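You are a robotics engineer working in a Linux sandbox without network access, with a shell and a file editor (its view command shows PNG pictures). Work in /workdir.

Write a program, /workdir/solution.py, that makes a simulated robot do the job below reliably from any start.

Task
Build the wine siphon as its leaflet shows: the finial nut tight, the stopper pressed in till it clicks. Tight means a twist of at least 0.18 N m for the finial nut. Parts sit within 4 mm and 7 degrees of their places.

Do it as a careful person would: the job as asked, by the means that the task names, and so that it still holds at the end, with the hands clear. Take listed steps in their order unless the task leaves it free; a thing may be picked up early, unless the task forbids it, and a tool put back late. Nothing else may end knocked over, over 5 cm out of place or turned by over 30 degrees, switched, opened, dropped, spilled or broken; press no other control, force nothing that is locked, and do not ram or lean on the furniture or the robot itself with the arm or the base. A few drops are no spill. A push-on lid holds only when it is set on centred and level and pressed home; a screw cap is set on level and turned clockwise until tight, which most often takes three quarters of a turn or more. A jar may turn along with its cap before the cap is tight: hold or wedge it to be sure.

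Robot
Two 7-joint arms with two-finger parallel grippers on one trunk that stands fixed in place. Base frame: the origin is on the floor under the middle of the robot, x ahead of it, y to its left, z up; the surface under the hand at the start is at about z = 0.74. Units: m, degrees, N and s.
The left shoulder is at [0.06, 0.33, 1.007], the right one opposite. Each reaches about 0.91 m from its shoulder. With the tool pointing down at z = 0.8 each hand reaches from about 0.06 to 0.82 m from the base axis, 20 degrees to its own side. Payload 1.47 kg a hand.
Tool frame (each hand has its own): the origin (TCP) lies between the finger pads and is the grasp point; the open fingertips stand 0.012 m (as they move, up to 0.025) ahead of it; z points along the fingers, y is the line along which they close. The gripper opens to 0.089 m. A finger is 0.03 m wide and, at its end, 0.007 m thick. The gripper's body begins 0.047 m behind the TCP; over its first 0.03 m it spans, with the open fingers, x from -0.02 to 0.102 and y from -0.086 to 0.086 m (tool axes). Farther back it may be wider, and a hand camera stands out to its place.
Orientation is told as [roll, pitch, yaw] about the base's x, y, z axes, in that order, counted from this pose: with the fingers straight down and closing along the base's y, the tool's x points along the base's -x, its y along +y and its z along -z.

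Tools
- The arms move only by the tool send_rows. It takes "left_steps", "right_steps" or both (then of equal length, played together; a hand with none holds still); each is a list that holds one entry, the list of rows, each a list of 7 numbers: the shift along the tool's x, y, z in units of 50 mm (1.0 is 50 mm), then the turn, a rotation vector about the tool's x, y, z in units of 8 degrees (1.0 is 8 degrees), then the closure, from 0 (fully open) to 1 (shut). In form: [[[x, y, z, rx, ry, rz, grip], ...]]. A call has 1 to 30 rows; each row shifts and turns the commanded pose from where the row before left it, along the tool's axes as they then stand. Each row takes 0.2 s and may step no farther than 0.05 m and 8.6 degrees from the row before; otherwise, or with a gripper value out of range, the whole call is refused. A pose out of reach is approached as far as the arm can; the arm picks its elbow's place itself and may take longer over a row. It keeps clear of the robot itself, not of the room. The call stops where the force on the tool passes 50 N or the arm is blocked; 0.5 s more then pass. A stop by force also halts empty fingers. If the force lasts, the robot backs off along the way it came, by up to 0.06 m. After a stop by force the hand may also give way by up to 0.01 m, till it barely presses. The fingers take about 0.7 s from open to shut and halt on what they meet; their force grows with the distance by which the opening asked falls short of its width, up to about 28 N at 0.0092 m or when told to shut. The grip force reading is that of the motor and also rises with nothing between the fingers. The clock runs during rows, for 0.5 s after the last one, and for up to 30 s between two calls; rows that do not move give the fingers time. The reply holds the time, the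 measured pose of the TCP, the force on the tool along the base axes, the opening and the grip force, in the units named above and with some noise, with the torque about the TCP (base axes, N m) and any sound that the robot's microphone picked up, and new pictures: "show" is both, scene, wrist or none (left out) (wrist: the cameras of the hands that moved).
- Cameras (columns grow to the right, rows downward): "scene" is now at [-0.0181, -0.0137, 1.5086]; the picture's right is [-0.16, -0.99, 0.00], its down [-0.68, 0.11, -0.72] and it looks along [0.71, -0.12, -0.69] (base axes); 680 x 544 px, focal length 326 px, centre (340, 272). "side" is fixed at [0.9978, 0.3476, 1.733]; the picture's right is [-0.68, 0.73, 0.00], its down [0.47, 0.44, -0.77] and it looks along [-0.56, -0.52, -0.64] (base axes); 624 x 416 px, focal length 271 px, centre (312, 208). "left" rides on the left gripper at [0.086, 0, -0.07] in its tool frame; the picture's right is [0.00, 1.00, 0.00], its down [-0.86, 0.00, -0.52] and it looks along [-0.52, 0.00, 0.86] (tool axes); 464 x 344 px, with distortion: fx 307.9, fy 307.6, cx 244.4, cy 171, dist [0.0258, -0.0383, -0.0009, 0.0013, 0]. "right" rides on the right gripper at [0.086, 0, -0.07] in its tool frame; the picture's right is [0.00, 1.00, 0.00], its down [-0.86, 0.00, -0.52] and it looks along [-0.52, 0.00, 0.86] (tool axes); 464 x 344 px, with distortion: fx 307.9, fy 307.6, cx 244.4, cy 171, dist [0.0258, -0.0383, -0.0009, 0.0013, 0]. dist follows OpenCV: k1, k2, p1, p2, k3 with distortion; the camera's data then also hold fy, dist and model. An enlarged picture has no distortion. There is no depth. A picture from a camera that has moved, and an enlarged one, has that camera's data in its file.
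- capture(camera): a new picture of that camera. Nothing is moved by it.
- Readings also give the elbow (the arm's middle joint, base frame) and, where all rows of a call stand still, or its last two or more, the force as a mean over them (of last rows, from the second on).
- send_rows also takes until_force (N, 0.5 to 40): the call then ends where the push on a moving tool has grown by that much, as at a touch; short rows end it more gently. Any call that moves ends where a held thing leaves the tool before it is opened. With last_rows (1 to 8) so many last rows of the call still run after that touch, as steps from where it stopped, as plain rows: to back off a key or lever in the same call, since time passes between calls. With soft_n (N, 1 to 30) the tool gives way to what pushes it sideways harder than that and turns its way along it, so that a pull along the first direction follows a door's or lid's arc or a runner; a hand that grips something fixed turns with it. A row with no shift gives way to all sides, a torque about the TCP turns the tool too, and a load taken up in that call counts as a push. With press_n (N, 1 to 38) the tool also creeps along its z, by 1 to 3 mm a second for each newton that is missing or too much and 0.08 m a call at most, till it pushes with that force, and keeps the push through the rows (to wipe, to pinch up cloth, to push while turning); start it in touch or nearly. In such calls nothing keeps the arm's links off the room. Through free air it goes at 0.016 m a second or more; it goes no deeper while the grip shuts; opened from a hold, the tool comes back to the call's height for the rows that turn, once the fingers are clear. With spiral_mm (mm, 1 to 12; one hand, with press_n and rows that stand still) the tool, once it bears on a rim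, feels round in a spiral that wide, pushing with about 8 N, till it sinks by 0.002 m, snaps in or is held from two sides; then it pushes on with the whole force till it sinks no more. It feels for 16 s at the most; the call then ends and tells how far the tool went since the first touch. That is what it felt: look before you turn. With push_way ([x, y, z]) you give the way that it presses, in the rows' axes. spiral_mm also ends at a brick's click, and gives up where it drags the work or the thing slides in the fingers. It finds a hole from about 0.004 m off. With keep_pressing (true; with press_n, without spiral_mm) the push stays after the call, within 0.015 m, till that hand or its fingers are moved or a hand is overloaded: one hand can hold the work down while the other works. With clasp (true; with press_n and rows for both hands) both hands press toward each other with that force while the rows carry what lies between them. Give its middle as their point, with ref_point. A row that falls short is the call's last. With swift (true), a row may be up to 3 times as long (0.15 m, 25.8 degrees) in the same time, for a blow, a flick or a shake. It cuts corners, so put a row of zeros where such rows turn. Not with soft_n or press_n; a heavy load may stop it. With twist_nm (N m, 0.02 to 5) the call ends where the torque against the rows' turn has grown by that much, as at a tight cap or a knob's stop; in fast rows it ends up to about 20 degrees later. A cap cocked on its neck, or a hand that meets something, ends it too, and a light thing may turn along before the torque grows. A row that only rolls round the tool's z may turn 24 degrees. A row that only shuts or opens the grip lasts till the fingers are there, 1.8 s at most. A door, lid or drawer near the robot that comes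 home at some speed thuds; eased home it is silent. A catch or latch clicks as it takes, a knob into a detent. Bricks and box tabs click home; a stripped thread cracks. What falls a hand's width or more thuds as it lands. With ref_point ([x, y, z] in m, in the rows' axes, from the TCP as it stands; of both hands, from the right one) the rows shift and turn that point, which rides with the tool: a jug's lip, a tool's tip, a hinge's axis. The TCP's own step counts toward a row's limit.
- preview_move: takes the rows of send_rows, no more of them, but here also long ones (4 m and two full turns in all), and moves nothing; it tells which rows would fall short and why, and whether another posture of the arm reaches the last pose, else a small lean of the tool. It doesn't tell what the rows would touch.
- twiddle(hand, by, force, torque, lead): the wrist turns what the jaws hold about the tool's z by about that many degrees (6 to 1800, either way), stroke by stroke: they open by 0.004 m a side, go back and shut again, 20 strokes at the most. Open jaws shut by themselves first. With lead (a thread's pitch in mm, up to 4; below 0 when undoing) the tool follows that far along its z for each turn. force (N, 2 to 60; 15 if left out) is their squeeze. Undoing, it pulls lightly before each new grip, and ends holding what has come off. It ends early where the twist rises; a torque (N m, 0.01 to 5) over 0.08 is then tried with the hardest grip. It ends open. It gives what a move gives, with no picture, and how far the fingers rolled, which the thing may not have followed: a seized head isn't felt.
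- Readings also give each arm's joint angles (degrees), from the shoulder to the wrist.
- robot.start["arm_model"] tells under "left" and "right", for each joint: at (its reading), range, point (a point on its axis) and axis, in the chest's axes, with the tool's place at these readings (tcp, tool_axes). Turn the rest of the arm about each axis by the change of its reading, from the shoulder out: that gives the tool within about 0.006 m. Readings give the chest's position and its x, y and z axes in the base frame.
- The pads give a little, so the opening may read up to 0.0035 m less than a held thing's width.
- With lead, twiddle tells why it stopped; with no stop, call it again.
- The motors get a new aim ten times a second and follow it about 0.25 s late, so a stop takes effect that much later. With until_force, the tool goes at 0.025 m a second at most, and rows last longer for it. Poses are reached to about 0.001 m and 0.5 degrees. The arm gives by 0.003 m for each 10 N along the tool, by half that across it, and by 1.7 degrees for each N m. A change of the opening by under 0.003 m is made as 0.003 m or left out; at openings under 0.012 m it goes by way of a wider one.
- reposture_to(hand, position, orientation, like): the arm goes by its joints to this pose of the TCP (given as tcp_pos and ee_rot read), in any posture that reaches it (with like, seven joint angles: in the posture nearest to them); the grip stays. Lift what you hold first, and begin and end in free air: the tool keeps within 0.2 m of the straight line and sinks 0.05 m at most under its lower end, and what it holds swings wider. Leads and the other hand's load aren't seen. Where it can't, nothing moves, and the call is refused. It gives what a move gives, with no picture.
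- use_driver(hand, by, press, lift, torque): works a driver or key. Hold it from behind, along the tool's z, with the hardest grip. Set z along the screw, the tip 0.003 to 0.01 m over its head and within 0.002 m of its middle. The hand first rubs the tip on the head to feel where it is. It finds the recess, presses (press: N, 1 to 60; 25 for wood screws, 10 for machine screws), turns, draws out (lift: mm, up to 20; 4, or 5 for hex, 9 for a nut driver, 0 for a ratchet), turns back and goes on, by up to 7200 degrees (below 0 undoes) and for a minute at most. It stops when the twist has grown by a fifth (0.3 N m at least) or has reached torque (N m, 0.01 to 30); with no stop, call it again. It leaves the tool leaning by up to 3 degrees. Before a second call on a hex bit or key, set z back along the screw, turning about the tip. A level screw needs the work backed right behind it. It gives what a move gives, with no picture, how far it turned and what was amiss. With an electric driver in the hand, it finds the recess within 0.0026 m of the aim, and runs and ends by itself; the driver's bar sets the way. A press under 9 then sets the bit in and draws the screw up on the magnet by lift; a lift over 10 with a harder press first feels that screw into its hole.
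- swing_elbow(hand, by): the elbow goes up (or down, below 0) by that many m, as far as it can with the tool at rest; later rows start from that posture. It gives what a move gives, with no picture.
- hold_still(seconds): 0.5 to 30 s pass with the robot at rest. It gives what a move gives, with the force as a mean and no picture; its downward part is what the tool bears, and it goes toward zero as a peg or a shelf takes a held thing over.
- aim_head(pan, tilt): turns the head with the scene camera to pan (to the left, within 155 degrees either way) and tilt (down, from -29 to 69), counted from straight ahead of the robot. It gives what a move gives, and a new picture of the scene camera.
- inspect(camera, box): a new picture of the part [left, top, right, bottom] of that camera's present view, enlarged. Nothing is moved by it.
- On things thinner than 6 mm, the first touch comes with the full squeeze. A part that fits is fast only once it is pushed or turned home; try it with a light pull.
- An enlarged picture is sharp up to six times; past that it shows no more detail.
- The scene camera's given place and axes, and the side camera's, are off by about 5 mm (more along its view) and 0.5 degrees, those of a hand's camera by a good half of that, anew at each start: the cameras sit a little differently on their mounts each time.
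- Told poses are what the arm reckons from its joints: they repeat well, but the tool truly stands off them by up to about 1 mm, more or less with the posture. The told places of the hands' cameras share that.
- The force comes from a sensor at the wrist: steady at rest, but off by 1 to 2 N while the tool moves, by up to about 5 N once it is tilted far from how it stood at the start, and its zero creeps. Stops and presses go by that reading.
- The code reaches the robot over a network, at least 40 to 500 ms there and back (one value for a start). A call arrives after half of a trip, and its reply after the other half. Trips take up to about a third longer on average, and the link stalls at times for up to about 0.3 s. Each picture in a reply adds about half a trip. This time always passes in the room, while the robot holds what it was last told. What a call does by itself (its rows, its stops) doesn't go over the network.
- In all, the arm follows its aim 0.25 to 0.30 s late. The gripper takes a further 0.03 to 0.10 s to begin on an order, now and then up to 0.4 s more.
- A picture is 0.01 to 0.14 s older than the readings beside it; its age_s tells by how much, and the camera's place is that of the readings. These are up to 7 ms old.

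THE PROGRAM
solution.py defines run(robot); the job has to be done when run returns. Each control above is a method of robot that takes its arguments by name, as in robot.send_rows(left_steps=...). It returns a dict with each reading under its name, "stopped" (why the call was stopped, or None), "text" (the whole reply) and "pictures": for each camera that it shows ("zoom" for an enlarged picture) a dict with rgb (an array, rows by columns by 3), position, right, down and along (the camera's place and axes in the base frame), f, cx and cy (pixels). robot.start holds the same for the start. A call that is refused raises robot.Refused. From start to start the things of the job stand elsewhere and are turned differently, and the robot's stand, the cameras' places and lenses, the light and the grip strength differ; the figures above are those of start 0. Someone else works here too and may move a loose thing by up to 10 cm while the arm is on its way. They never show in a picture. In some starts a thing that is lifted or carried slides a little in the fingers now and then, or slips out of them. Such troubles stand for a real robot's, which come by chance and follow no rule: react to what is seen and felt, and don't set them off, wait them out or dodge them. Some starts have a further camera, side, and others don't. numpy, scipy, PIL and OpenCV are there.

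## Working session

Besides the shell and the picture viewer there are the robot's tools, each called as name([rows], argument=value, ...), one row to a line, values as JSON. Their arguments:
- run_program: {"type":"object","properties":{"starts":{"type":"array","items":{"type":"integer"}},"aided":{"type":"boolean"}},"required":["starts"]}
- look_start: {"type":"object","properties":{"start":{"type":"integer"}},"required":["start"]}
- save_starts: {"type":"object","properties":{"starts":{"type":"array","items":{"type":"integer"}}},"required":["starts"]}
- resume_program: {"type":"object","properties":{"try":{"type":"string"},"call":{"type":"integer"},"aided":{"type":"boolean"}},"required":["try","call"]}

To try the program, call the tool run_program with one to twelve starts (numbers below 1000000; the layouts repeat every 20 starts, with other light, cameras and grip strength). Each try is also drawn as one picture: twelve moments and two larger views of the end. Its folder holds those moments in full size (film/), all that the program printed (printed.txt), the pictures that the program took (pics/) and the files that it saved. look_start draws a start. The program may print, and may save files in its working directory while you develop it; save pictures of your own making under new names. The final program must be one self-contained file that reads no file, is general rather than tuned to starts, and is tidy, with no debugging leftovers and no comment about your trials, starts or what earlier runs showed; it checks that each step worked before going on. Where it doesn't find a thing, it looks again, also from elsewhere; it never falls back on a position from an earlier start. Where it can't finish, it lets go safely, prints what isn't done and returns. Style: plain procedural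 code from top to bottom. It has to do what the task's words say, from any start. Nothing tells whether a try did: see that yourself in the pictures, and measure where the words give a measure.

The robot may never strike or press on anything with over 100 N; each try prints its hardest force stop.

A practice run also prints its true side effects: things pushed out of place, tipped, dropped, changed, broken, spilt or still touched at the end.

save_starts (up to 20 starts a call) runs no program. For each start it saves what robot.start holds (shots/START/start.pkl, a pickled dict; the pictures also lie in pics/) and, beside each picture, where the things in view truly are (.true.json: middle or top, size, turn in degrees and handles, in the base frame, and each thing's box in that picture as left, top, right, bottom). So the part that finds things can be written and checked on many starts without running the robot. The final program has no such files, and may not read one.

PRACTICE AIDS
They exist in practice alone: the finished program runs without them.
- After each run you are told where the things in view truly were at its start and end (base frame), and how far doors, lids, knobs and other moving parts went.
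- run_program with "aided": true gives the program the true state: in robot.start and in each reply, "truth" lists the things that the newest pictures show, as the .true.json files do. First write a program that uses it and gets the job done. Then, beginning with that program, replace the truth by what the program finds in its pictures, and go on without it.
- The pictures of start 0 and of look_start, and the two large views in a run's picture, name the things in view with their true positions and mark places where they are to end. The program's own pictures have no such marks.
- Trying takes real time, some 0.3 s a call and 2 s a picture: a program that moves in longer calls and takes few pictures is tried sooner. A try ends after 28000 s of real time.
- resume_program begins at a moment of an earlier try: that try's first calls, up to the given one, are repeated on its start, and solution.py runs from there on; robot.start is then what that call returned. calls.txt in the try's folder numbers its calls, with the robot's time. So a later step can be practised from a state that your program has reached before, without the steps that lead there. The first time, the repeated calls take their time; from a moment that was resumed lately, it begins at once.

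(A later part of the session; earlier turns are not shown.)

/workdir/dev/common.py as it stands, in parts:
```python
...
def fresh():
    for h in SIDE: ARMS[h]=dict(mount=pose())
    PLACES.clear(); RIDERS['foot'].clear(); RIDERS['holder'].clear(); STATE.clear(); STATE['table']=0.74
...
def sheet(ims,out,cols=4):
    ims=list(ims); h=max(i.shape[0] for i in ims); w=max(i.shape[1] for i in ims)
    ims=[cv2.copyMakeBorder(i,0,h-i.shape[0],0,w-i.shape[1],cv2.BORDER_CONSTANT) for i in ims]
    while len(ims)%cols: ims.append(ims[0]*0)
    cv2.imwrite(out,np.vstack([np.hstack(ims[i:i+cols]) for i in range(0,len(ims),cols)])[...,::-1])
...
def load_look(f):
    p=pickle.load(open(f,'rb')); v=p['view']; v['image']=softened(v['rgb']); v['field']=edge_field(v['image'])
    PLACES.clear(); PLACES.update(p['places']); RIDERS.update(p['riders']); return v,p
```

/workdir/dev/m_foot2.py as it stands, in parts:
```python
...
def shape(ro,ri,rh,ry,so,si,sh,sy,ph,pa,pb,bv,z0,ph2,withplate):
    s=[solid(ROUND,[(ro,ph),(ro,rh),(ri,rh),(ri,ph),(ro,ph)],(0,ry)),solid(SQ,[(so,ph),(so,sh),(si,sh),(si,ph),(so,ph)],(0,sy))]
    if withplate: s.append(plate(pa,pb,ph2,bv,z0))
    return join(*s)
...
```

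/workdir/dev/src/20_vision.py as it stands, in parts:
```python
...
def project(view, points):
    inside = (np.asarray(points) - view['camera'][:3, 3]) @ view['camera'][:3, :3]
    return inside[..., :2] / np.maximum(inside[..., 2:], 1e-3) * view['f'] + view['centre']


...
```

```bash
cd /workdir/dev/src; sed -n 1,310p 50_steps.py
```

```text
# ---------------------------------------------------------------- looking around

def look(hand):
    rows, columns = STATE['robot'].start['pictures'][hand]['rgb'].shape[:2]
    picture = STATE['robot'].inspect(camera=hand, box=[0, 0, columns, rows])['pictures']['zoom']
    tool = measured_pose(hand)
    if ARMS[hand]['holds']:
        PLACES[ARMS[hand]['holds']] = tool @ ARMS[hand]['held']
    return view_of(picture, hand, tool, float(reading(hand, 'finger_gap')))


def lookout(hand, x, y, z):
    side = SIDE[hand]
    return np.array([x, y, z, side * max(0, side * bearing(hand, [x, y, z]) + 25), 0])


def moving_points(hand):
    """The hand, as it is and as it is told to open, and what it holds, in the tool's frame."""
    arm = ARMS[hand]
    load = [carry(arm['held'], SHAPES[arm['holds']][0][:, 0])] if arm['holds'] else []
    return np.vstack([*hand_points(float(reading(hand, 'finger_gap'))), *hand_points(WIDEST * (1 - arm['grip'])), *load])


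def travel(hand, goal):
    """Takes the hand, with what it holds, over everything to a stance."""
    arm = ARMS[hand]
    start = arm['stance']
    if 'foreign' not in STATE or np.all(abs(goal - start) < [0.012, 0.012, 1, 8, 5]):
        high = max(goal[2], start[2])
        way = np.array([raised(start, high - start[2]), raised(goal, high - goal[2]), goal])
    else:
        way = route(hand, start, goal, height_map(arm['holds']), moving_points(hand))
    if way is None:
        raise Trouble(f'the {hand} hand finds no way to {np.round(goal, 3)}')
    if way[0, 2] > start[2] + 0.02:
        move(hand, way[0], pace=0.01 if arm['holds'] else 0.03)
    move(hand, way, pace=0.02 if arm['holds'] else 0.03)


def park(hand):
    """Takes the hand to its own side, high over the table, with the arm in its usual posture."""
    goal = lookout(hand, 0.33, 0.42 * SIDE[hand], TABLE + 0.32)
    if abs(ARMS[hand]['stance'] - goal).max() < 0.01:
        return
    if 'foreign' not in STATE:
        goal[3] += 360 * round((ARMS[hand]['stance'][3] - goal[3]) / 360)
    travel(hand, goal)
    if abs(reading(hand, 'joint angles') - POSTURE).max() > 35:
        note('reposture', hand, reading(hand, 'joint angles'))
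        call('reposture_to', hand=hand, position=goal[:3].tolist(), orientation=[0, 0, wrap(goal[3])], like=POSTURE)
        adopt_measured(hand)


def overview(spots):
    """Pictures of the table from these spots of either hand."""
    views = {hand: [] for hand in SIDE}
    for hand in SIDE:
        ARMS[hand]['grip'] = 0.0
        park(hand)
    for hand, side in SIDE.items():
        for x, y, height in spots:
            travel(hand, lookout(hand, x, y * side, TABLE + height))
            views[hand].append(look(hand))
        park(hand)
        if not PLACES:
            calibrate(hand, views[hand])
    return views['left'] + views['right']


def views_around(hand, place):
    """Three pictures of a place on the table, from different sides."""
    maps, points, views = height_map(ARMS[hand]['holds']), moving_points(hand), []
    for turned in (0, 55, 110):
        stance = lookout(hand, *place, TABLE + 0.25) + [0, 0, 0, SIDE[hand] * turned, 0]
        reach = place - 0.04 * turn(z=stance[3])[:2, 0] - shoulder(hand)[:2]
        stance[:2] = shoulder(hand)[:2] + reach * np.clip(np.linalg.norm(reach), 0.25, 0.56) / np.linalg.norm(reach)
        stance[1] = SIDE[hand] * max(SIDE[hand] * stance[1], -0.15)
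        travel(hand, raised(stance, lacking(hand, stance, maps, points)))
        views.append(look(hand))
    return views


def survey():
    """Finds the foot, the holder and the loose parts, and what else is in the way."""
    views, spare, bare = overview(LOOKOUTS[0]), LOOKOUTS[1:], None
    for name in ('foot', 'holder', 'cork', 'arm', 'cup', 'leaf', 'dish', 'nut'):
        if name == 'holder':
            STATE['wood'] = wood_tint(views)
            bare = bare_wood(views)
            PLACES.update(IN_HOLDER, holder=pose())
            RIDERS['holder'] += IN_HOLDER
        while not find(name, views, bare):
            if not spare:
                raise Trouble(f'the {name} is not to be seen')
            views += overview(spare.pop(0))
            bare = None if bare is None else bare_wood(views)
    for hand in SIDE:
        calibrate_depth(hand, views)
    STATE['foreign'], STATE['free'] = foreign_heights(views, bare)


def search(name, hand, views=()):
    """Finds a thing anew: in the views at hand, then from over its last place, then all over the table."""
    last = PLACES[name][:3, 3]
    near = np.linalg.norm(CELLS - last[:2], axis=2) < 0.14
    if views and find(name, views, bare_wood(views), near, 0.55):
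        return
    views = []
    for back in (0.0, 0.08):
        reach = last[:2] - shoulder(hand)[:2]
        spot = last[:2] - reach / np.linalg.norm(reach) * max(back, np.linalg.norm(reach) - 0.58 + back)
        goal = lookout(hand, *spot, TABLE + 0.28)
        if ARMS[hand]['holds']:
            goal[2:] = goal[2] + 0.06, *ARMS[hand]['stance'][3:]
        else:
            ARMS[hand]['grip'] = 0.0
        travel(hand, goal)
        views.append(look(hand))
        if find(name, views, bare_wood(views), near, 0.48):
            return
    for spots in () if ARMS[hand]['holds'] else LOOKOUTS:
        views += overview(spots)
        if find(name, views, bare_wood(views), STATE['free'], 0.4):
            return
    raise Trouble(f'the {name} is not to be seen')


def refit(name, views, spread, about=(0, 0, 0), axes=np.eye(3)):
    """Measures a thing near its recorded place, turning it about a point of its own. Gives its pose and the share."""
    others = [mesh[1] for mesh in scenery(name, *RIDERS.get(name, ()))]
    where, share = fit(views, with_riders(name), PLACES[name], spread, others, pose(carry(PLACES[name], about), axes))
    note('refit', name, round(share, 2), ((carry(where, about) - carry(PLACES[name], about)) * 1000).round(1), Rotation.from_matrix(where[:3, :3] @ PLACES[name][:3, :3].T).as_rotvec(degrees=True).round(1))
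    return where, share


def adjust(name, views, spread, about=(0, 0, 0)):
    """Corrects the place of a part that rests in another thing. Tells whether it showed there."""
    where, share = refit(name, views, spread, about)
    if share > SEEN:
        PLACES[name] = where
    return share > SEEN


def still_there(name, hand, views):
    """Updates the place of a thing on the table. If the last view should show it and doesn't, it is searched for."""
    outline, _ = outline_points(placed(SHAPES[name], PLACES[name]), views[-1]['camera'][:3, 3], 0.003, [])
    if name in RIDERS and in_frame(views[-1], project(views[-1], outline)).mean() < 0.3:
        return True
    keyed = name in PERIODS or not upright(PLACES[name])
    spread = np.array([3, 3, 0, 0, 0, keyed * 0.25 / abs(SHAPES[name][1]).max()])
    about = grip_point(name) if name in GRIPS else (0, 0, 0)
    where, share = refit(name, views[-1:], spread, about)
    if share < SEEN:
        search(name, hand, views[-1:])
        return False
    if len(views) > 1:
        joint, joint_share = refit(name, views, spread / 2, about)
        where = joint if joint_share > 0.8 * share else where
    record(name, where)
    return True


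# ---------------------------------------------------------------- taking a part

def settle(hand, stance):
    """Brings the hand exactly to a stance nearby. Gives the offset that its aim needs for that."""
    offset = np.zeros(5)
    for _ in range(4):
        move(hand, stance + offset, pace=0.01)
        error = stance_error(hand, stance)
        if np.linalg.norm(error[:2]) < 0.0005:
            break
        offset += error * [1, 1, 0, 0, 0]
    return offset


def choose(name, goal):
    """The best way to move a part to goal that the arm can follow, with the other hand out of the way."""
    for hand in SIDE:
        if abs(reading(hand, 'joint angles')[2]) > 60:
            park(hand)
    maps = height_map(name)
    points = np.vstack(hand_points(GRIPS[name][4] / 1000))
    rise = (goal[2, 3] > TABLE + 0.015) * SEATS[name][2] / 1000 + 0.015
    for _, hand, grasp, release, spot in options(name, PLACES[name], goal, maps)[:40]:
        load = carry(np.linalg.inv(tool_pose(grasp)) @ PLACES[name], SHAPES[name][0][:, 0])
        there = route(hand, ARMS[hand]['stance'], grasp, maps, points)
        onward = route(hand, grasp, raised(release, rise), maps, np.vstack([points, load]))
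        if there is not None and onward is not None:
            park('left' if hand == 'right' else 'right')
            if in_reach(hand, np.vstack([there, onward, release])):
                STATE['plan'] = hand, grasp[3]
                note('plan', name, hand, grasp.round(3), release.round(3), (spot * 1000).round(1))
                return hand, grasp, release, spot
    return None


def holding(hand, name):
    return abs(reading(hand, 'finger_gap') - GRIPS[name][3] / 1000) < 0.004


def approach(name, hand, grasp, spot):
    """Looks at a part from above and from close by. Gives the stance that grips it, or None if it has moved."""
    planned = PLACES[name]
    base = 'holder' if name in RIDERS['holder'] else 'foot' if upright(planned) and planned[2, 3] > TABLE + 0.01 else None
    hover = top_over_pads(name, planned, grasp) + 0.012
    ARMS[hand]['grip'] = 1 - GRIPS[name][4] / 1000 / WIDEST
    stance, views = grasp, []
    for close in (False, True):
        travel(hand, raised(stance, hover) if close else vantage(hand, raised(stance, hover), 0.06, (0, 0.5, 1)))
        views.append(look(hand))
        if not still_there(base or name, hand, views):
            return None
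        if base and not adjust(name, views, (0.7, 0.7, 0, 0.3, 0.3, name in PERIODS), grip_point(name)) and close:
            search(name, hand, views[-1:])
            return None
        turned = wrap(facing(PLACES[name]) - facing(planned))
        stance = stance_at(name, PLACES[name], spot, grasp[3] + turned, grasp[4])
        if np.linalg.norm(stance[:2] - grasp[:2]) > 0.012 or abs(turned) > 15:
            return None
    return stance + settle(hand, raised(stance, hover))


def take(name, hand, grasp, spot):
    """Grips a part. Tells whether it was still where planned."""
    arm = ARMS[hand]
    stance = approach(name, hand, grasp, spot)
    if stance is None:
        return False
    for limit in (4, 5):
        if not follow(hand, raised(stance, -0.0006), pace=0.004, until_force=limit):
            break
    if stance_error(hand, stance)[2] < -0.0025:
        raise Trouble(f'the hand touched something on its way to the {name}')
    if arm['stance'][2] > stance[2] + 0.0001:
        move(hand, raised(arm['stance'], 0.001))
    gap = set_grip(hand, 0)
    note('gripped', name, gap, (stance_error(hand, stance) * [1000, 1000, 1000, 1, 1]).round(1), reading(hand, 'joint angles').round(), reading(hand, 'elbow').round(2))
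    if not holding(hand, name):
        raise Trouble(f'the fingers closed to {gap * 1000:.0f} mm on the {name}')
    # The pads centre the part and turn its axis into their plane.
    axes = tool_pose(stance)[:3, :3].T @ PLACES[name][:3, :3]
    held = pose(axes=Rotation.align_vectors([axes[:, 2] * [1, 0, 1]], [axes[:, 2]])[0].as_matrix() @ axes)
    middle = carry(np.linalg.inv(measured_pose(hand)) @ PLACES[name], grip_point(name))
    held[:3, 3] = middle * [1, 0, 1] - carry(held, grip_point(name))
    arm.update(holds=name, held=held, taken=held, origin=(stance, PLACES[name], name in RIDERS['holder']))
    unlist(name)
    return True


def measure_held(hand, view):
    """Updates how the part sits in the fingers, where it may have slid."""
    arm = ARMS[hand]
    name = arm['holds']
    if not holding(hand, name):
        raise Trouble(f'the {name} has left the fingers')
    PLACES[name] = view['tool'] @ arm['taken']
    where, share = refit(name, [view], (0.4, 0.3, 0.4, 0.5, 1, 0.5), grip_point(name), view['tool'][:3, :3])
    for spread in ((2, 0.5, 4, 1.5, 7, 1.5), (3, 0.5, 8, 1.5, 16, 1.5)):
        if share < 0.75:
            slid, slid_share = refit(name, [view], spread, grip_point(name), view['tool'][:3, :3])
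            if slid_share > share + 0.1: note('SLID', name)
            if slid_share > share + 0.1:
                where, share, arm['taken'] = slid, slid_share, np.linalg.inv(view['tool']) @ slid
    if share < 0.25:
        raise Trouble(f'the {name} does not show in the fingers')
    PLACES[name], arm['held'] = where, np.linalg.inv(view['tool']) @ where


# ---------------------------------------------------------------- setting a part down

def aligned(hand, near, goal):
    """The stance near a planned one that puts what the hand holds at goal."""
    name, held = ARMS[hand]['holds'], ARMS[hand]['held']
    pitch = math.degrees(math.atan2(-held[0, 2], -held[2, 2])) + (0 if upright(goal) else 90)
    stance = np.array([0, 0, 0, near[3], near[4] + wrap(pitch - near[4], 180)])
    if name in PERIODS and upright(goal):
        stance[3] += wrap(facing(goal) - facing(tool_pose(stance) @ held), PERIODS[name])
    stance[:3] = goal[:3, 3] - (tool_pose(stance) @ held)[:3, 3]
    return stance


def lower(hand, stance, depth, slack, push):
    """Lowers the hand by feel from just over a mouth, giving way sideways. Tells how far it stays above the stance."""
    aim = raised(stance + settle(hand, raised(stance, max(depth, slack) + 0.004)), -0.006)
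    calm = reading(hand, 'wrist_force')
    for limit in (3, 3.5, (3.5 + push) / 2, max(push, 3.5)):
        stopped = follow(hand, [[*aim[:2], *ARMS[hand]['stance'][2:]], aim], pace=0.002, until_force=limit)
        short, force = -stance_error(hand, stance)[2], reading(hand, 'wrist_force') - calm
        note('lower', limit, bool(stopped), round(short * 1000, 1), force.round(1))
        if stopped and 'as much as was asked' not in stopped:
            raise Trouble(f'the {hand} hand was stopped: {stopped}')
        if not stopped or short < slack / 2 or (short > depth - 0.001 and limit > 3):
            break
        aim[:2] += np.clip(force[:2] * 0.0005, -0.001, 0.001)
    return short


def line_up(hand, name, release):
    """Carries the held part over its seat and measures both. Gives the stance that seats it, or None."""
    parent, mouth, depth = SEATS[name][:3]
    views = []
    for close in (False, True):
        stance = raised(aligned(hand, release, seat_of(name)), depth / 1000 + 0.011)
        travel(hand, stance if close else vantage(hand, stance, 0.04))
        views.append(look(hand))
        measure_held(hand, views[-1])
        if not still_there('foot', hand, views):
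            return None
        if parent != 'foot':
```

```bash
cd /workdir/dev/src; sed -n 311,600p 50_steps.py
```

```text
            adjust(parent, views, (1, 1, 0, 0.3, 0.3, parent in PERIODS), np.array(mouth) / 1000)
    stance = aligned(hand, release, seat_of(name))
    if name == 'nut' and (abs(stance[4]) > 3.5 or np.linalg.norm(stance[:2] - seat_of(name)[:2, 3]) > 0.0025):
        raise Trouble('the nut has slid off the middle of the fingers')
    return stance


def insert(hand, name, release):
    """Lowers the held part into its seat. Where it lands on the rim, it is measured anew and tried all around."""
    depth, slack, push = np.array(SEATS[name][2:]) / [1000, 1000, 1]
    for radius, count in ((0, 1), (0, 1), (0.0014, 5), (0.0026, 7)):
        stance = line_up(hand, name, release)
        for angle in np.arange(count) * 2 * math.pi / count if stance is not None else ():
            note('insert', name)
            short = lower(hand, stance + [radius * math.cos(angle), radius * math.sin(angle), 0, 0, 0], depth, slack, push)
            if -0.005 < short < slack:
                return
            move(hand, raised(ARMS[hand]['stance'], max(depth - short, 0) + 0.005), pace=0.005)
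    raise Trouble(f'the {name} does not go into its place')


def centre(hand, name):
    """Shifts the held part within the play of its seat, so that the stack stays over the dish."""
    view = look(hand)
    measure_held(hand, view)
    adjust('foot', [view], (1, 1, 0, 0, 0, 0.1))
    off = seat_of('dish')[:2, 3] - carry(PLACES[name], grip_point(name))[:2]
    shift = off * min(0.8, PLAY[name] / (np.linalg.norm(off) + 1e-9))
    note('centre', name, (off * 1000).round(1))
    if np.linalg.norm(shift) > 0.0005:
        settle(hand, stance_of(view['tool'], ARMS[hand]['stance'][3]) + [*shift, 0.0004, 0, 0])


def let_go(hand):
    """Opens the fingers a little and lifts them straight up, clear of what they held."""
    arm = ARMS[hand]
    name, arm['holds'] = arm['holds'], None
    PLACES[name] = measured_pose(hand) @ arm['held']
    set_grip(hand, GRIPS[name][4] / 1000)
    move(hand, raised(arm['stance'], top_over_pads(name, PLACES[name], arm['stance']) + 0.03), pace=0.01)


def set_down(hand, release, goal, depth=0.0):
    """Sets what the hand holds on the table, or that deep into the holder."""
    name = ARMS[hand]['holds']
    travel(hand, raised(aligned(hand, release, goal), depth + 0.025))
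    measure_held(hand, look(hand))
    lower(hand, aligned(hand, release, goal), depth, 0.005, 5)
    let_go(hand)
    PLACES[name] = goal


def free_places(name, rest):
    """Poses for a part on bare table, the best first: roomy, near the part and away from the foot."""
    clear = STATE['free'] & (height_map(name)[0] <= 0)
    margins = cv2.distanceTransform(clear.astype(np.uint8), cv2.DIST_L2, 5) * CELL
    from_part, from_foot = (np.linalg.norm(CELLS - PLACES[thing][:2, 3], axis=2) for thing in (name, 'foot'))
    merit = 4 * np.minimum(margins, 0.08) + 2 * np.minimum(from_foot, 0.24) - from_part - CELLS[..., 0]
    merit[margins < 0.03] = -math.inf
    shape = placed(SHAPES[name], rest)
    centred = pose(-shape[0][:, 0].mean(axis=0) * [1, 1, 0])
    for _ in range(8):
        spot = CELLS[np.unravel_index(merit.argmax(), GRID)]
        merit[np.linalg.norm(CELLS - spot, axis=2) < 0.06] = -math.inf
        for yaw in range(0, 360, 30) if name in PERIODS or not upright(rest) else [0]:
            where = pose([*spot, TABLE], turn(z=yaw)) @ centred
            if margins[cells_under(carry(where, shape[0][:, 0]))].min() > 0.018:
                yield where @ rest


def relay(name):
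    """Moves a part on the table so that it can go on to its seat. A lying part is stood up, or laid so that it can be."""
    maps = height_map(name)
    for rest in [pose()] * (name not in TOPPLING) + ([] if upright(PLACES[name]) else RESTS[name][:1]):
        ranked = []
        for rank, goal in enumerate(free_places(name, rest)):
            onward = options(name, goal, seat_of(name) if upright(rest) else pose([*goal[:2, 3], TABLE]), maps)
            ranked += [(onward[0][0] + 0.005 * rank, rank, goal)] if onward else []
        for _, _, goal in sorted(ranked)[:30]:
            plan = choose(name, goal)
            if plan:
                hand, grasp, release, spot = plan
                if take(name, hand, grasp, spot):
                    set_down(hand, release, goal)
                    travel(hand, vantage(hand, ARMS[hand]['stance'], 0.02, (0, 0.5, 1)))
                    still_there(name, hand, [look(hand)])
                return
    raise Trouble(f'no hand can take the {name}')


# ---------------------------------------------------------------- making parts fast

def screw(hand):
    """Turns the nut that the hand holds on the stud until it is tight."""
    arm = ARMS[hand]
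    start, rolled = np.array([*PLACES['nut'][:2, 3], *arm['stance'][2:4], 0]), 0
    for _ in range(8):
        reply = call('twiddle', hand=hand, by=540, lead=1.0, torque=0.26)
        stopped, rolled = reply['stopped'] or '', rolled + reply['fingers rolled']
        STATE['turns'] += reply['fingers rolled'] / 360
        if 'torque asked for' in stopped and STATE['turns'] < 3:
            call('twiddle', hand=hand, by=-360 * (STATE['turns'] + 1), lead=-1.0)
            stopped = 'it jams, with nothing to clamp yet'
        arm['grip'] = 1.0 if holding(hand, 'nut') else 1 - float(reading(hand, 'finger_gap')) / WIDEST
        adopt_measured(hand)
        note('twiddle', rolled, stopped, ((arm['stance'] - start) * [1000, 1000, 1000, 1, 1]).round(1))
        if 'nothing' in stopped:
            raise Trouble(f'the nut does not run on its thread: {stopped}')
        if 'torque asked for' in stopped:
            arm['held'] = np.linalg.inv(measured_pose(hand)) @ pose([0, 0, -THREAD]) @ seat_of('nut')
            return True
        move(hand, raised(start, -min(rolled / 360000, THREAD)), pace=0.002)
    return False


def clicked():
    return 'snap' in STATE['heard'] or 'click' in STATE['heard']


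def press(hand):
    """Pushes straight down in small steps until the stopper clicks, and takes the push off again."""
    calm, start = reading(hand, 'wrist_force'), stance_of(measured_pose(hand), ARMS[hand]['stance'][3])
    for _ in range(30):
        drift = stance_error(hand, start)
        if clicked() or reading(hand, 'wrist_force')[2] - calm[2] > 33 or drift[2] > 0.005:
            break
        if follow(hand, raised(ARMS[hand]['stance'], -0.0013) + drift * [0.7, 0.7, 0, 0, 0], pace=0.0015):
            break
    note('press', (reading(hand, 'wrist_force') - calm).round(1), (stance_error(hand, start) * [1000, 1000, 1000, 1, 1]).round(1), clicked())
    move(hand, stance_of(measured_pose(hand), start[3]), pace=0.002)
    return clicked()


def press_with_tips(hand):
    """Presses the stopper home with the shut fingertips."""
    yaw, pitch = ARMS[hand]['stance'][3:]
    set_grip(hand, 0)
    tip = tool_pose([0, 0, 0, yaw, pitch])[:3, :3] @ [np.clip(pitch / 500, -0.014, 0.014), 0, finger_reach(0)]
    lower(hand, np.array([*(carry(PLACES['stopper'], [0, 0, 0.025]) - tip), yaw, pitch]), 0, 0.005, 3)
    press(hand)
    move(hand, raised(ARMS[hand]['stance'], 0.04), pace=0.01)
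    set_grip(hand, GRIPS['stopper'][4] / 1000)
    return clicked()


# ---------------------------------------------------------------- the steps of the leaflet

def in_seat(name):
    where, seat = PLACES[name], seat_of(name)
    off = (where[:3, 3] - seat[:3, 3]) * 1000
    return (np.linalg.norm(off[:2]) < 3.6 and -10 < off[2] < SEATS[name][3] + 1
            and angle_between(where[:3, 2], seat[:3, 2]) < MAY_LEAN.get(name, 4.5)
            and abs(wrap(facing(where) - facing(seat), PERIODS.get(name, 1))) < 6)


def shows_at_seat(name, hand, sunk=0.0):
    """Measures a part that should rest in its seat, from a second side if it seems not to. Tells whether it shows."""
    expected = pose([0, 0, -sunk]) @ seat_of(name) @ DROOPS.get(name, pose())
    keyed, loose = 3 * (name in PERIODS), 2 * (name in DROOPS)
    views = [look(hand)]
    while True:
        PLACES[name] = expected
        near, share = refit(name, views, (1, 1, 0.2 + loose / 3, 0.7 + loose, 0.7 + loose, keyed))
        far, far_share = refit(name, views, (2, 2, 5, 5, 5, keyed))
        PLACES[name] = far if far_share > share + 0.06 else near
        note('sits', name, round(max(share, far_share), 2), ((PLACES[name] - expected)[:3, 3] * 1000).round(1), round(angle_between(PLACES[name][:3, 2], [0, 0, 1]), 1), in_seat(name))
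        if in_seat(name) and share > 0.48:
            PLACES[name] = near
            return True
        if len(views) > 1:
            return max(share, far_share) > 0.45
        sides = [raised(ARMS[hand]['stance'], 0.02) + [0, 0, 0, by, 0] for by in (40, -40, 20, -20)]
        travel(hand, min(sides, key=lambda stance: max(0.7, strain(hand, stance))))
        views.append(look(hand))


def back_to_origin(name, hand):
    """Counts a part as being where it was taken from. That is checked before it is taken again."""
    _, PLACES[name], from_holder = ARMS[hand]['origin']
    RIDERS['holder'] += [name] * from_holder


def clear_hand(hand):
    """Puts back what the hand still holds. An empty hand is opened and lifted clear."""
    arm = ARMS[hand]
    name = arm['holds']
    if name and holding(hand, name):
        grasp, where, from_holder = arm['origin']
        set_down(hand, grasp, where, 0.052 * from_holder)
    else:
        arm['holds'] = None
        set_grip(hand, min(WIDEST, max(reading(hand, 'finger_gap') + 0.015, 0.04)))
        move(hand, vantage(hand, arm['stance'], 0.06), pace=0.01)
        if not name or (np.linalg.norm(arm['stance'][:2] - seat_of(name)[:2, 3]) < 0.05 and shows_at_seat(name, hand)):
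            return
    back_to_origin(name, hand)


def stand_up(name):
    """One try at standing a lying part on the table. Tells whether it stands."""
    if not upright(PLACES[name]):
        relay(name)
    return upright(PLACES[name])


def add_part(name):
    """One try at a step of the leaflet. Tells whether the part is fast in its place afterwards."""
    if in_seat(name) and name not in ('nut', 'stopper'):
        return True
    plan = choose(name, seat_of(name))
    if not plan:
        relay(name)
        return False
    hand, grasp, release, spot = plan
    if not take(name, hand, grasp, spot):
        return False
    if not in_seat(name):
        insert(hand, name, release)
        PLACES[name] = measured_pose(hand) @ ARMS[hand]['held']
        STATE.update(turns=0, heard='')
    fast = screw(hand) if name == 'nut' else press(hand) if name == 'stopper' else True
    if name in PLAY:
        centre(hand, name)
    let_go(hand)
    if not shows_at_seat(name, hand, THREAD * (name == 'nut' and fast)):
        back_to_origin(name, hand)
        return False
    if name == 'stopper' and in_seat(name) and not fast:
        fast = press_with_tips(hand) and shows_at_seat(name, hand)
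    return fast and in_seat(name)


def persist(step, name):
    """Tries a step until it has worked, clearing the hand after each mishap. Tells whether it has."""
    STATE['failed'], mishap = [], False
    for _ in range(9):
        try:
            if mishap:
                clear_hand(STATE['plan'][0])
            mishap = False
            if step(name):
                return True
        except Trouble as trouble:
            print(f'Trying again, as {trouble}.')
            note('TROUBLE', name, trouble)
            STATE['failed'].append(STATE['plan'])
            mishap = True
    return False


def build():
    survey()
    persist(stand_up, 'nut')
    for name in SEATS:
        if not persist(add_part, name):
            raise Trouble(f'the {name} could not be set in its place')
        RIDERS['foot'].append(name)
        if name == 'nut':
            PLACES.update({part: seat_of(part) for part in DROOPS})


def run(robot):
    STATE.update(robot=robot, reply=robot.start, plan=('right', 0), heard='', turns=0)
    for hand in SIDE:
        ARMS[hand] = dict(grip=0.0, mount=pose(), holds=None)
        adopt_measured(hand)
    try:
        build()
    except Trouble as trouble:
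        print(f'Giving up, as {trouble}.')
    for hand in sorted(SIDE, key=lambda hand: hand != STATE['plan'][0]):
        for _ in range(3):
            try:
                if ARMS[hand]['holds']:
                    clear_hand(hand)
                park(hand)
                break
            except Trouble as trouble:
                print(f'While clearing the {hand} hand, {trouble}.')
    missing = [name for name in SEATS if name not in RIDERS['foot']]
    print('Not done: ' + ', '.join(missing) + '.' if missing else 'The siphon is built.')
```

```bash
cd /workdir/dev; cat build.py hooks.py inject.py collect.py common.py t_fall.py
```

```text
import glob,sys,re
src='\n\n'.join(open(f).read().strip('\n')+'\n' for f in sorted(glob.glob('/workdir/dev/src/*.py')))
if 'final' in sys.argv:
    src=re.sub(r"^ *(if [^\n]*: )?note\([^\n]*\n",'',src,flags=re.M)
else: src+=''.join(open(f'/workdir/dev/{f}.py').read() for f in ['hooks']+sys.argv[1:])
compile(src,'s','exec'); open('/workdir/solution.py','w').write(src); print(len(src.splitlines()),'lines')


# ================================================================ development hooks
import time as _time, traceback as _tb, pickle as _pk
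np.set_printoptions(suppress=True, linewidth=250)
_LOG = open('log.txt', 'w'); _N = dict(look=0, t0=_time.time())
_NAMES={'copper drip dish':'dish','stoneware tasting cup':'cup','square iron post':'post','ring arm':'arm','iron vine leaf':'leaf','cork ring':'cork','siphon flask':'flask','ice tube':'tube','finial nut':'nut','tube stopper':'stopper','parts holder':'holder','siphon foot':'foot'}
_TRUTH = {}; _T = {}
def _mid(name, where):
    v = SHAPES[name][1].reshape(-1, 3); return carry(where, (v.min(0) + v.max(0)) / 2)
def note(*a):
    _LOG.write(f"{STATE['reply']['time']:6.1f} L{_N['look']} " + ' '.join(map(str, a)) + '\n'); _LOG.flush()
    if a[0] == 'TROUBLE':
        _N['tr'] = _N.get('tr', 0) + 1
        if _N['tr'] > 9: raise RuntimeError('too many troubles')
def _take_truth(r):
    for t in r.get('truth') or []:
        if t['name'] in _NAMES: _TRUTH[_NAMES[t['name']]] = t
class _Robot:
    def __init__(self, robot): self._r = robot; self.start = robot.start; self.Refused = robot.Refused
    def __getattr__(self, k):
        def f(**kw):
            if STATE['reply']['time'] > 2200: raise RuntimeError('too long')
            t0 = _time.time(); r = getattr(self._r, k)(**kw); _take_truth(r); _T[k] = _T.get(k, 0) + _time.time() - t0
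            if r.get('stopped') and 'as much as was asked' not in r['stopped']: note('STOP', k, r['stopped'])
            if r.get('heard'): note('HEARD', r['heard'])
            for key in r:
                if 'out of reach' in key: note('REACH', key)
            return r
        return f
_look, _refit, _run = look, refit, run
_print = print
def print(*a):
    note('PRINT', *a)
    if not str(a[0]).startswith('Trying'): _print(*a)
def look(hand):
    v = _look(hand); _N['look'] += 1; v['n'] = _N['look']; v['draw'] = cv2.resize(v['rgb'], None, fx=1.5, fy=1.5, interpolation=cv2.INTER_CUBIC)
    cv2.putText(v['draw'], f"L{v['n']} {hand[0]}", (4, 22), 0, 0.7, (255, 255, 0), 2); cv2.imwrite(f"v{v['n']:03d}.jpg", v['draw'][..., ::-1])
    _pk.dump(dict(view={k: v[k] for k in ('camera', 'f', 'centre', 'rgb', 'tool', 'fingers')}, places=dict(PLACES), riders={k: list(x) for k, x in RIDERS.items()}, truth=dict(_TRUTH), hand=hand, holds=ARMS[hand]['holds'], gap=float(reading(hand, 'finger_gap'))), open(f"v{v['n']:03d}.pkl", 'wb'))
    return v
def refit(name, views, *a, **k):
    where, share = _refit(name, views, *a, **k); v = views[-1]
    if name in _TRUTH and STATE['robot'].start.get('truth'): note('      true err', name, ((_mid(name, where) - _TRUTH[name]['centre']) * 1000).round(1), 'tilt', round(angle_between(where[:3, 2], [0, 0, 1]), 1), _TRUTH[name]['tilt'])
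    try:
        px, n, _ = expected_edges(v, placed(SHAPES[name], where), pose(where[:3, 3]), [m[1] for m in scenery(name)], True)
        m, s, _ = edge_misses(v, px, n, 2)
        for p, mm, ss in zip(px, m, s):
            x, y = np.round((p + 0.5) * 1.5 - 0.5).astype(int); cv2.circle(v['draw'], (int(x), int(y)), 1, (0, 255, 0) if abs(mm) < 1 and ss > 3 else (255, 0, 255), -1)
        cv2.imwrite(f"v{v['n']:03d}.jpg", v['draw'][..., ::-1])
    except Exception: pass
    return where, share
def run(robot):
    try: _run(_Robot(robot))
    except Exception: note(_tb.format_exc()); print('CRASH', _tb.format_exc()[-80:])
    note('END real', round(_time.time() - _N['t0']), {k: round(v) for k, v in _T.items()}, 'cpu', round(_time.process_time()))
_survey = survey
def survey():
    _survey(); _pk.dump((dict(PLACES), STATE['foreign'], STATE['free'], STATE['wood']), open('world2.pkl', 'wb'))


# ================================================================ emulated drops
_rng = np.random.default_rng(); _DROP = {}
_move = move
def move(hand, way, pace=0.03):
    arm = ARMS[hand]; name = arm['holds']
    if name and _DROP.get(name):
        mode = _DROP[name][0]; way = np.vstack([arm['stance'], np.atleast_2d(way)]); z0 = arm['origin'][0][2]
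        if mode == 'lift':
            h = _rng.uniform(0.03, 0.075); way = np.array([raised(arm['stance'], max(0.002, z0 + h - arm['stance'][2]))])
        elif np.linalg.norm(way[-1, :2] - way[0, :2]) > 0.03:
            way = way[1:max(3, int(len(way) * _rng.uniform(0.2, 0.9)))]
        else:
            return _move(hand, way[1:], pace)
        _DROP[name].pop(0); _move(hand, way, pace)
        g = 1 - min(WIDEST, GRIPS[name][3] / 1000 + 0.006) / WIDEST; j = _rng.normal(size=6) * [0.06, 0.06, 0, 0.25, 0.25, 0.25]; j[2] = -0.1
        j = np.clip(j, -0.5, 0.5)
        call('send_rows', **{hand + '_steps': [[[*j.tolist(), 1.0], [*j.tolist(), g], [*(-j * [1, 1, -1, 1, 1, 1]).tolist(), g], [*(-j * [1, 1, -1, 1, 1, 1]).tolist(), g]]]})
        adopt_measured(hand); _move(hand, raised(arm['stance'], 0.02)); set_grip(hand, 0)
        note('INJECT', name, mode, round(arm['stance'][2] - z0 - 0.04, 3))
        raise Trouble('an emulated slip')
    return _move(hand, way, pace)
def build():
    survey(); names = list(SEATS); _rng.shuffle(names); STATE['failed'] = []
    for name in names:
        try:
            plan = choose(name, seat_of(name)) or choose(name, pose([0.01, 0, 0]) @ PLACES[name])
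            if not plan: continue
            hand, grasp, release, spot = plan
            if not take(name, hand, grasp, spot): continue
            learn = _N['look']; _DROP[name] = ['lift' if _rng.random() < 0.6 or name == 'nut' else 'carry']; mode = _DROP[name][0]
            try: travel(hand, raised(release, SEATS[name][2] / 1000 + 0.04))
            except Trouble as e:
                if 'emulated' not in str(e): note('REAL', e)
            arm = ARMS[hand]; PLACES[name] = measured_pose(hand) @ arm['held']; arm['holds'] = None; place = carry(PLACES[name], middle_of(name))[:2]
            move(hand, raised(arm['stance'], 0.03)); arm['grip'] = 0.0
            views_around(hand, place); t = _TRUTH[name]
            note('SAMPLE', name, mode, learn, _N['look'], *place.round(4), '|', t['centre'], t['tilt'], t['yaw'])
            axes = turn(z=t['yaw'] + 180 * (name in DROOPS)) @ turn(y=t['tilt']); PLACES[name] = pose(np.array(t['centre']) - axes @ middle_of(name), axes)
        except Trouble as e:
            note('SKIP', name, e); ARMS[STATE['plan'][0]]['holds'] = None; set_grip(STATE['plan'][0], 0.07); follow(STATE['plan'][0], raised(ARMS[STATE['plan'][0]]['stance'], 0.08))
import glob,pickle,time,sys,os
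def source(upto='99'):
    return ''.join(open(f).read() for f in sorted(glob.glob('/workdir/dev/src/*.py')) if os.path.basename(f)[:2]<=upto)
def note(*a): print(*a)
exec(compile(source(),'solution','exec'))
np.set_printoptions(suppress=True,precision=2,linewidth=200)
def load_view(f):
    p=pickle.load(open(f,'rb')); T=p['tool']
    if isinstance(T,tuple): T=pose(*T)
    return view_of(p,p['hand'],T,p.get('gap',WIDEST))
def fresh():
    for h in SIDE: ARMS[h]=dict(mount=pose())
    PLACES.clear(); RIDERS['foot'].clear(); RIDERS['holder'].clear(); STATE.clear(); STATE['table']=0.74
def overlay(view,things,creases=True,others=(),scale=1):
    im=cv2.resize(view['rgb'],None,fx=scale,fy=scale,interpolation=cv2.INTER_CUBIC)
    for mesh,where in things:
        px,n,_=expected_edges(view,placed(mesh,where),pose(where[:3,3]),others,creases)
        if len(px)==0: continue
        m,s,_=edge_misses(view,px,n,2)
        for p,mm,ss in zip(px,m,s):
            x,y=np.round((p+0.5)*scale-0.5).astype(int); cv2.circle(im,(int(x),int(y)),1 if scale>1 else 0,(0,255,0) if abs(mm)<1 and ss>3 else (255,0,255),-1)
    return im
def sheet(ims,out,cols=4):
    ims=list(ims); h=max(i.shape[0] for i in ims); w=max(i.shape[1] for i in ims)
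    ims=[cv2.copyMakeBorder(i,0,h-i.shape[0],0,w-i.shape[1],cv2.BORDER_CONSTANT) for i in ims]
    while len(ims)%cols: ims.append(ims[0]*0)
    cv2.imwrite(out,np.vstack([np.hstack(ims[i:i+cols]) for i in range(0,len(ims),cols)])[...,::-1])
NAMES={'copper drip dish':'dish','stoneware tasting cup':'cup','square iron post':'post','ring arm':'arm','iron vine leaf':'leaf','cork ring':'cork','siphon flask':'flask','ice tube':'tube','finial nut':'nut','tube stopper':'stopper','parts holder':'holder','siphon foot':'foot'}
def mid(name,where):
    v=SHAPES[name][1].reshape(-1,3); return carry(where,(v.min(0)+v.max(0))/2)
def load_look(f):
    p=pickle.load(open(f,'rb')); v=p['view']; v['image']=softened(v['rgb']); v['field']=edge_field(v['image'])
    PLACES.clear(); PLACES.update(p['places']); RIDERS.update(p['riders']); return v,p
exec(open('/workdir/dev/common.py').read())
def test(run,name,looks,place=None):
    fresh(); P,STATE['foreign'],STATE['free'],STATE['wood']=pickle.load(open(f'/workdir/runs/{run}/world2.pkl','rb'))
    views=[]
    for n in looks: v,p=load_look(f'/workdir/runs/{run}/v{n:03d}.pkl'); views.append(v)
    t=p['truth'][name]; t0=time.time()
    place=np.array(t['centre'][:2])+[0.03,-0.04] if place is None else place
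    find_fallen(name,views,[place],0.3); print('   ',run,'truth',t['centre'],t['tilt'],'err',(mid(name,PLACES[name])-t['centre'])*1000,round(time.time()-t0),'s',flush=True)
    return [overlay(v,[(SHAPES[name],PLACES[name])]) for v in views[:4]]
if __name__=='__main__':
    ims=test('019_start73','flask',[58,59,61])+test('019_start63','nut',[61,62,63])+test('019_start79','nut',[17,18])+test('019_start74','leaf',[35])
    sheet(ims,'/tmp/a.png',3)
```

```bash
cd /workdir/runs; grep -h SAMPLE 020_*/log.txt | wc -l; for d in 020_*; do grep SAMPLE $d/log.txt | sed "s/^ *[0-9.]* L[0-9]* SAMPLE/${d:9}/"; done | sort -k2,2 -k3,3 | cut -c1-110; grep -h -E "SKIP|REAL|CRASH" 020_*/log.txt | cut -c1-170
```

```text
109
102 arm carry 40 43 0.5095 -0.1195 | [0.51, -0.123, 0.782] 106 -127.0
105 arm carry 30 33 0.6258 -0.2557 | [0.617, -0.255, 0.746] 0 -85.0
100 arm lift 15 18 0.637 -0.2868 | [0.645, -0.285, 0.746] 0 2.0
101 arm lift 55 58 0.5777 -0.2185 | [0.576, -0.223, 0.746] 0 -103.0
103 arm lift 40 43 0.5492 -0.3862 | [0.555, -0.386, 0.746] 0 -73.0
104 arm lift 10 13 0.5888 -0.4916 | [0.596, -0.488, 0.746] 0 -55.0
106 arm lift 30 33 0.7109 -0.4747 | [0.716, -0.481, 0.746] 0 -23.0
107 arm lift 17 20 0.479 -0.16 | [0.477, -0.166, 0.746] 0 -110.0
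108 arm lift 45 48 0.5496 -0.3213 | [0.553, -0.324, 0.746] 0 -70.0
109 arm lift 55 58 0.6124 -0.3157 | [0.621, -0.314, 0.746] 0 -80.0
110 arm lift 35 38 0.4374 -0.3197 | [0.452, -0.324, 0.746] 0 21.0
112 arm lift 10 13 0.537 -0.323 | [0.533, -0.321, 0.746] 0 120.0
108 cork carry 10 13 0.4741 -0.3147 | [0.482, -0.32, 0.749] 0 -104.0
109 cork carry 10 13 0.6137 -0.0455 | [0.615, -0.045, 0.767] 4 -111.0
100 cork lift 40 43 0.6695 -0.468 | [0.693, -0.464, 0.749] 0 -93.0
101 cork lift 45 48 0.4353 -0.495 | [0.436, -0.497, 0.749] 0 148.0
102 cork lift 25 28 0.4559 -0.4987 | [0.455, -0.491, 0.749] 0 155.0
103 cork lift 20 23 0.4055 -0.534 | [0.403, -0.536, 0.749] 0 -157.0
104 cork lift 40 43 0.496 -0.2809 | [0.501, -0.28, 0.749] 0 -49.0
105 cork lift 45 48 0.582 -0.5262 | [0.574, -0.525, 0.749] 0 48.0
106 cork lift 25 28 0.7363 -0.2761 | [0.75, -0.281, 0.749] 0 -57.0
107 cork lift 47 50 0.3351 -0.0337 | [0.337, -0.029, 0.749] 0 -21.0
110 cork lift 40 43 0.4353 -0.4715 | [0.435, -0.482, 0.749] 0 70.0
112 cork lift 15 18 0.5333 -0.457 | [0.533, -0.455, 0.749] 0 -164.0
100 cup carry 20 23 0.5893 -0.0106 | [0.594, -0.014, 0.78] 0 29.0
108 cup carry 15 18 0.4928 -0.0141 | [0.199, -0.042, 0.066] 86 56.0
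112 cup carry 25 28 0.5194 0.1946 | [-11.096, -1.434, -59.988] 60 -17.0
101 cup lift 10 13 0.3843 0.2675 | [0.385, 0.265, 0.764] 0 -1.0
102 cup lift 20 23 0.4242 0.2453 | [0.407, 0.182, 0.761] 85 -158.0
103 cup lift 47 50 0.402 -0.1621 | [0.404, -0.161, 0.764] 0 92.0
104 cup lift 25 28 0.4579 0.0546 | [0.499, 0.04, 0.761] 85 -85.0
105 cup lift 50 53 0.5335 0.2687 | [0.549, 0.311, 0.761] 85 162.0
106 cup lift 20 23 0.5427 0.0876 | [0.535, 0.147, 0.761] 85 -169.0
107 cup lift 32 35 0.3704 0.4287 | [0.352, 0.389, 0.761] 85 -27.0
109 cup lift 50 53 0.4804 -0.0218 | [0.543, 0.019, 0.761] 85 -122.0
110 cup lift 30 33 0.3751 0.2964 | [0.376, 0.357, 0.761] 85 4.0
105 dish carry 15 18 0.5848 0.0863 | [0.564, 0.118, 0.749] 3 -27.0
106 dish carry 40 43 0.6578 -0.0566 | [0.655, -0.054, 0.768] 5 135.0
107 dish carry 37 40 0.4488 0.1222 | [0.446, 0.126, 0.765] 4 177.0
108 dish carry 25 28 0.5507 0.0146 | [0.554, 0.023, 0.757] 20 78.0
109 dish carry 20 23 0.52 0.0711 | [0.52, 0.073, 0.747] 0 116.0
100 dish lift 25 28 0.4951 -0.0706 | [0.496, -0.069, 0.747] 0 -23.0
101 dish lift 35 38 0.3889 0.0022 | [0.38, 0.006, 0.747] 0 104.0
102 dish lift 35 38 0.3512 0.1206 | [0.35, 0.12, 0.747] 0 107.0
104 dish lift 20 23 0.4154 0.2399 | [0.417, 0.245, 0.747] 0 -98.0
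110 dish lift 10 13 0.3669 -0.031 | [0.363, -0.032, 0.747] 0 88.0
104 flask carry 55 58 0.5385 0.2248 | [0.482, 0.191, 0.778] 66 144.0
105 flask carry 35 38 0.6713 -0.0059 | [0.681, 0.007, 0.833] 2 48.0
110 flask carry 45 48 0.4801 0.0888 | [0.515, 0.101, 0.778] 63 113.0
112 flask carry 20 23 0.5867 0.161 | [0.497, 0.153, 0.779] 62 133.0
100 flask lift 35 38 0.6458 0.2753 | [0.65, 0.282, 0.823] 0 85.0
101 flask lift 30 33 0.5495 0.3311 | [0.549, 0.333, 0.823] 0 97.0
102 flask lift 30 33 0.5243 0.3019 | [0.524, 0.304, 0.823] 0 72.0
103 flask lift 15 18 0.4993 0.2443 | [0.499, 0.246, 0.823] 0 98.0
106 flask lift 15 18 0.6815 0.272 | [0.688, 0.28, 0.823] 0 91.0
107 flask lift 22 25 0.4715 0.4308 | [0.472, 0.432, 0.823] 0 99.0
108 flask lift 35 38 0.6022 0.2466 | [0.608, 0.249, 0.823] 0 77.0
109 flask lift 15 18 0.5497 0.3369 | [0.554, 0.344, 0.823] 0 118.0
102 leaf carry 10 13 0.4793 -0.1399 | [0.478, -0.133, 0.762] 0 -129.0
103 leaf carry 30 33 0.5373 -0.2593 | [0.507, -0.26, 0.768] 81 -57.0
112 leaf carry 35 38 0.514 -0.1274 | [0.532, -0.129, 0.746] 0 136.0
100 leaf lift 45 48 0.5086 -0.3302 | [0.503, -0.333, 0.746] 0 16.0
101 leaf lift 50 53 0.4211 -0.1653 | [0.419, -0.165, 0.746] 0 -93.0
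104 leaf lift 15 18 0.3654 -0.3855 | [0.371, -0.397, 0.746] 0 91.0
105 leaf lift 40 43 0.5647 0.0625 | [0.571, 0.062, 0.746] 0 178.0
106 leaf lift 50 53 0.5873 -0.2818 | [0.584, -0.289, 0.746] 0 89.0
108 leaf lift 40 43 0.4523 -0.5611 | [0.453, -0.564, 0.746] 0 105.0
109 leaf lift 30 33 0.4913 -0.1162 | [0.483, -0.111, 0.746] 0 42.0
110 leaf lift 20 23 0.3501 -0.1582 | [0.357, -0.158, 0.746] 0 -100.0
100 nut lift 10 13 0.5042 -0.1824 | [0.503, -0.188, 0.754] 90 0.0
101 nut lift 25 28 0.618 -0.3511 | [0.643, -0.354, 0.754] 70 130.0
102 nut lift 50 53 0.509 -0.3788 | [0.469, -0.351, 0.754] 71 94.0
103 nut lift 10 13 0.421 -0.2687 | [0.421, -0.272, 0.754] 90 164.0
104 nut lift 45 48 0.4882 -0.4128 | [0.485, -0.408, 0.754] 90 -174.0
105 nut lift 20 23 0.5487 -0.398 | [0.544, -0.396, 0.754] 90 -159.0
106 nut lift 45 48 0.6463 -0.3802 | [0.64, -0.366, 0.754] 90 113.0
107 nut lift 27 30 0.3688 -0.2187 | [0.366, -0.216, 0.754] 90 160.0
109 nut lift 25 28 0.6351 -0.1953 | [0.641, -0.219, 0.754] 90 -107.0
110 nut lift 15 18 0.505 -0.4742 | [0.496, -0.452, 0.754] 71 121.0
112 nut lift 45 48 0.4257 -0.3156 | [0.425, -0.322, 0.754] 90 -66.0
102 post carry 45 48 0.5191 0.0065 | [0.521, 0.057, 0.747] 90 -128.0
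104 post carry 30 33 0.5352 -0.0367 | [0.531, -0.038, 0.824] 0 -92.0
105 post carry 25 28 0.6868 0.0303 | [0.694, 0.042, 0.802] 29 4.0
109 post carry 40 43 0.6193 0.0006 | [0.621, 0.004, 0.824] 0 -82.0
112 post carry 30 33 0.5835 -0.0177 | [0.58, -0.042, 0.803] 90 -90.0
100 post lift 30 33 0.6308 0.1012 | [0.636, 0.157, 0.815] 57 -96.0
101 post lift 15 18 0.5544 0.1566 | [0.557, 0.09, 0.776] 103 92.0
103 post lift 35 38 0.5201 0.0717 | [0.38, 0.081, 0.761] 90 -34.0
106 post lift 35 38 0.6648 0.0932 | [0.656, 0.034, 0.774] 103 82.0
107 post lift 10 13 0.4883 0.2546 | [0.529, 0.184, 0.749] 90 49.0
108 post lift 30 33 0.5954 0.0698 | [0.597, 0.074, 0.813] 0 -96.0
110 post lift 25 28 0.4645 0.0718 | [0.489, -0.001, 0.763] 90 63.0
101 stopper carry 20 23 0.5296 0.0729 | [1.345, -0.387, 0.013] 92 -128.0
102 stopper carry 55 58 0.5238 0.0393 | [0.586, 0.191, 0.752] 180 -105.0
104 stopper carry 50 53 0.532 -0.0038 | [0.349, 0.292, 0.753] 92 127.0
109 stopper carry 45 48 0.6124 0.0905 | [0.471, 0.174, 0.752] 180 16.0
107 stopper lift 52 55 0.4831 0.2992 | [0.524, 0.308, 0.756] 119 101.0
100 tube carry 50 53 0.6251 0.0292 | [0.558, 0.022, 0.753] 86 84.0
102 tube carry 15 18 0.5247 -0.005 | [0.525, -0.008, 0.797] 0 52.0
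107 tube carry 42 45 0.4804 0.2483 | [0.469, 0.189, 0.76] 73 -171.0
101 tube lift 40 43 0.5509 0.2539 | [0.551, 0.263, 0.815] 32 98.0
103 tube lift 25 28 0.5072 0.1603 | [0.509, 0.167, 0.786] 0 106.0
104 tube lift 35 38 0.5377 0.2147 | [0.543, 0.228, 0.814] 29 87.0
105 tube lift 10 13 0.6875 0.1386 | [0.696, 0.147, 0.786] 0 70.0
106 tube lift 10 13 0.6717 0.194 | [0.678, 0.201, 0.786] 0 95.0
108 tube lift 20 23 0.6004 0.1624 | [0.601, 0.168, 0.786] 0 85.0
109 tube lift 35 38 0.5834 0.2611 | [0.583, 0.269, 0.786] 0 119.0
110 tube lift 50 53 0.4666 0.1681 | [0.601, 0.137, 0.756] 86 -97.0
112 tube lift 40 43 0.6023 0.2705 | [0.603, 0.298, 0.798] 69 76.0
 152.5 L15 REAL the right hand was stopped: stopped in row 7 (right hand): the held thing left the tool; the commanded pose is now the measured one
 351.8 L45 REAL the right hand was stopped: stopped in row 9 (right hand): the held thing left the tool; the commanded pose is now the measured one
 160.5 L20 REAL the left hand was stopped: stopped in row 6 (left hand): the held thing left the tool; the commanded pose is now the measured one
```

```bash
cd /workdir/dev; cat > samples.py <<'E'
import glob,re,json
def samples():
    out=[]
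    for d in sorted(glob.glob('/workdir/runs/020_*')):
        for l in open(d+'/log.txt'):
            if 'SAMPLE' in l:
                a,b=l.split('SAMPLE')[1].split('|'); a=a.split(); c=json.loads(b[:b.index(']')+1]); t,y=map(float,b[b.index(']')+1:].split())
                out.append(dict(run=d.split('/')[-1],name=a[0],mode=a[1],learn=int(a[2]),last=int(a[3]),place=[float(a[4]),float(a[5])],centre=c,tilt=t,yaw=y))
    return out
E
cat > s_sheet.py <<'E'
exec(open('/workdir/dev/common.py').read())
from samples import samples
ims=[]
for s in samples():
    if s['name'] in sys.argv[1:] and s['centre'][2]>0.7 and s['tilt']>1:
        for n in (s['last']-2,s['last']):
            fresh(); v,p=load_look(f"/workdir/runs/{s['run']}/v{n:03d}.pkl"); im=v['rgb'].copy(); x,y=project(v,s['centre']); x=int(np.clip(x,80,im.shape[1]-80)); y=int(np.clip(y,80,im.shape[0]-80))
            im=cv2.resize(im[y-80:y+80,x-80:x+80],None,fx=1.5,fy=1.5); cv2.putText(im,f"{s['run'][-3:]} {s['name']} {s['tilt']}",(2,14),0,0.5,(255,255,0),1); ims.append(im)
sheet(ims,'/tmp/a.png',8)
E
python3 s_sheet.py nut post
```

```text
(no output)
```

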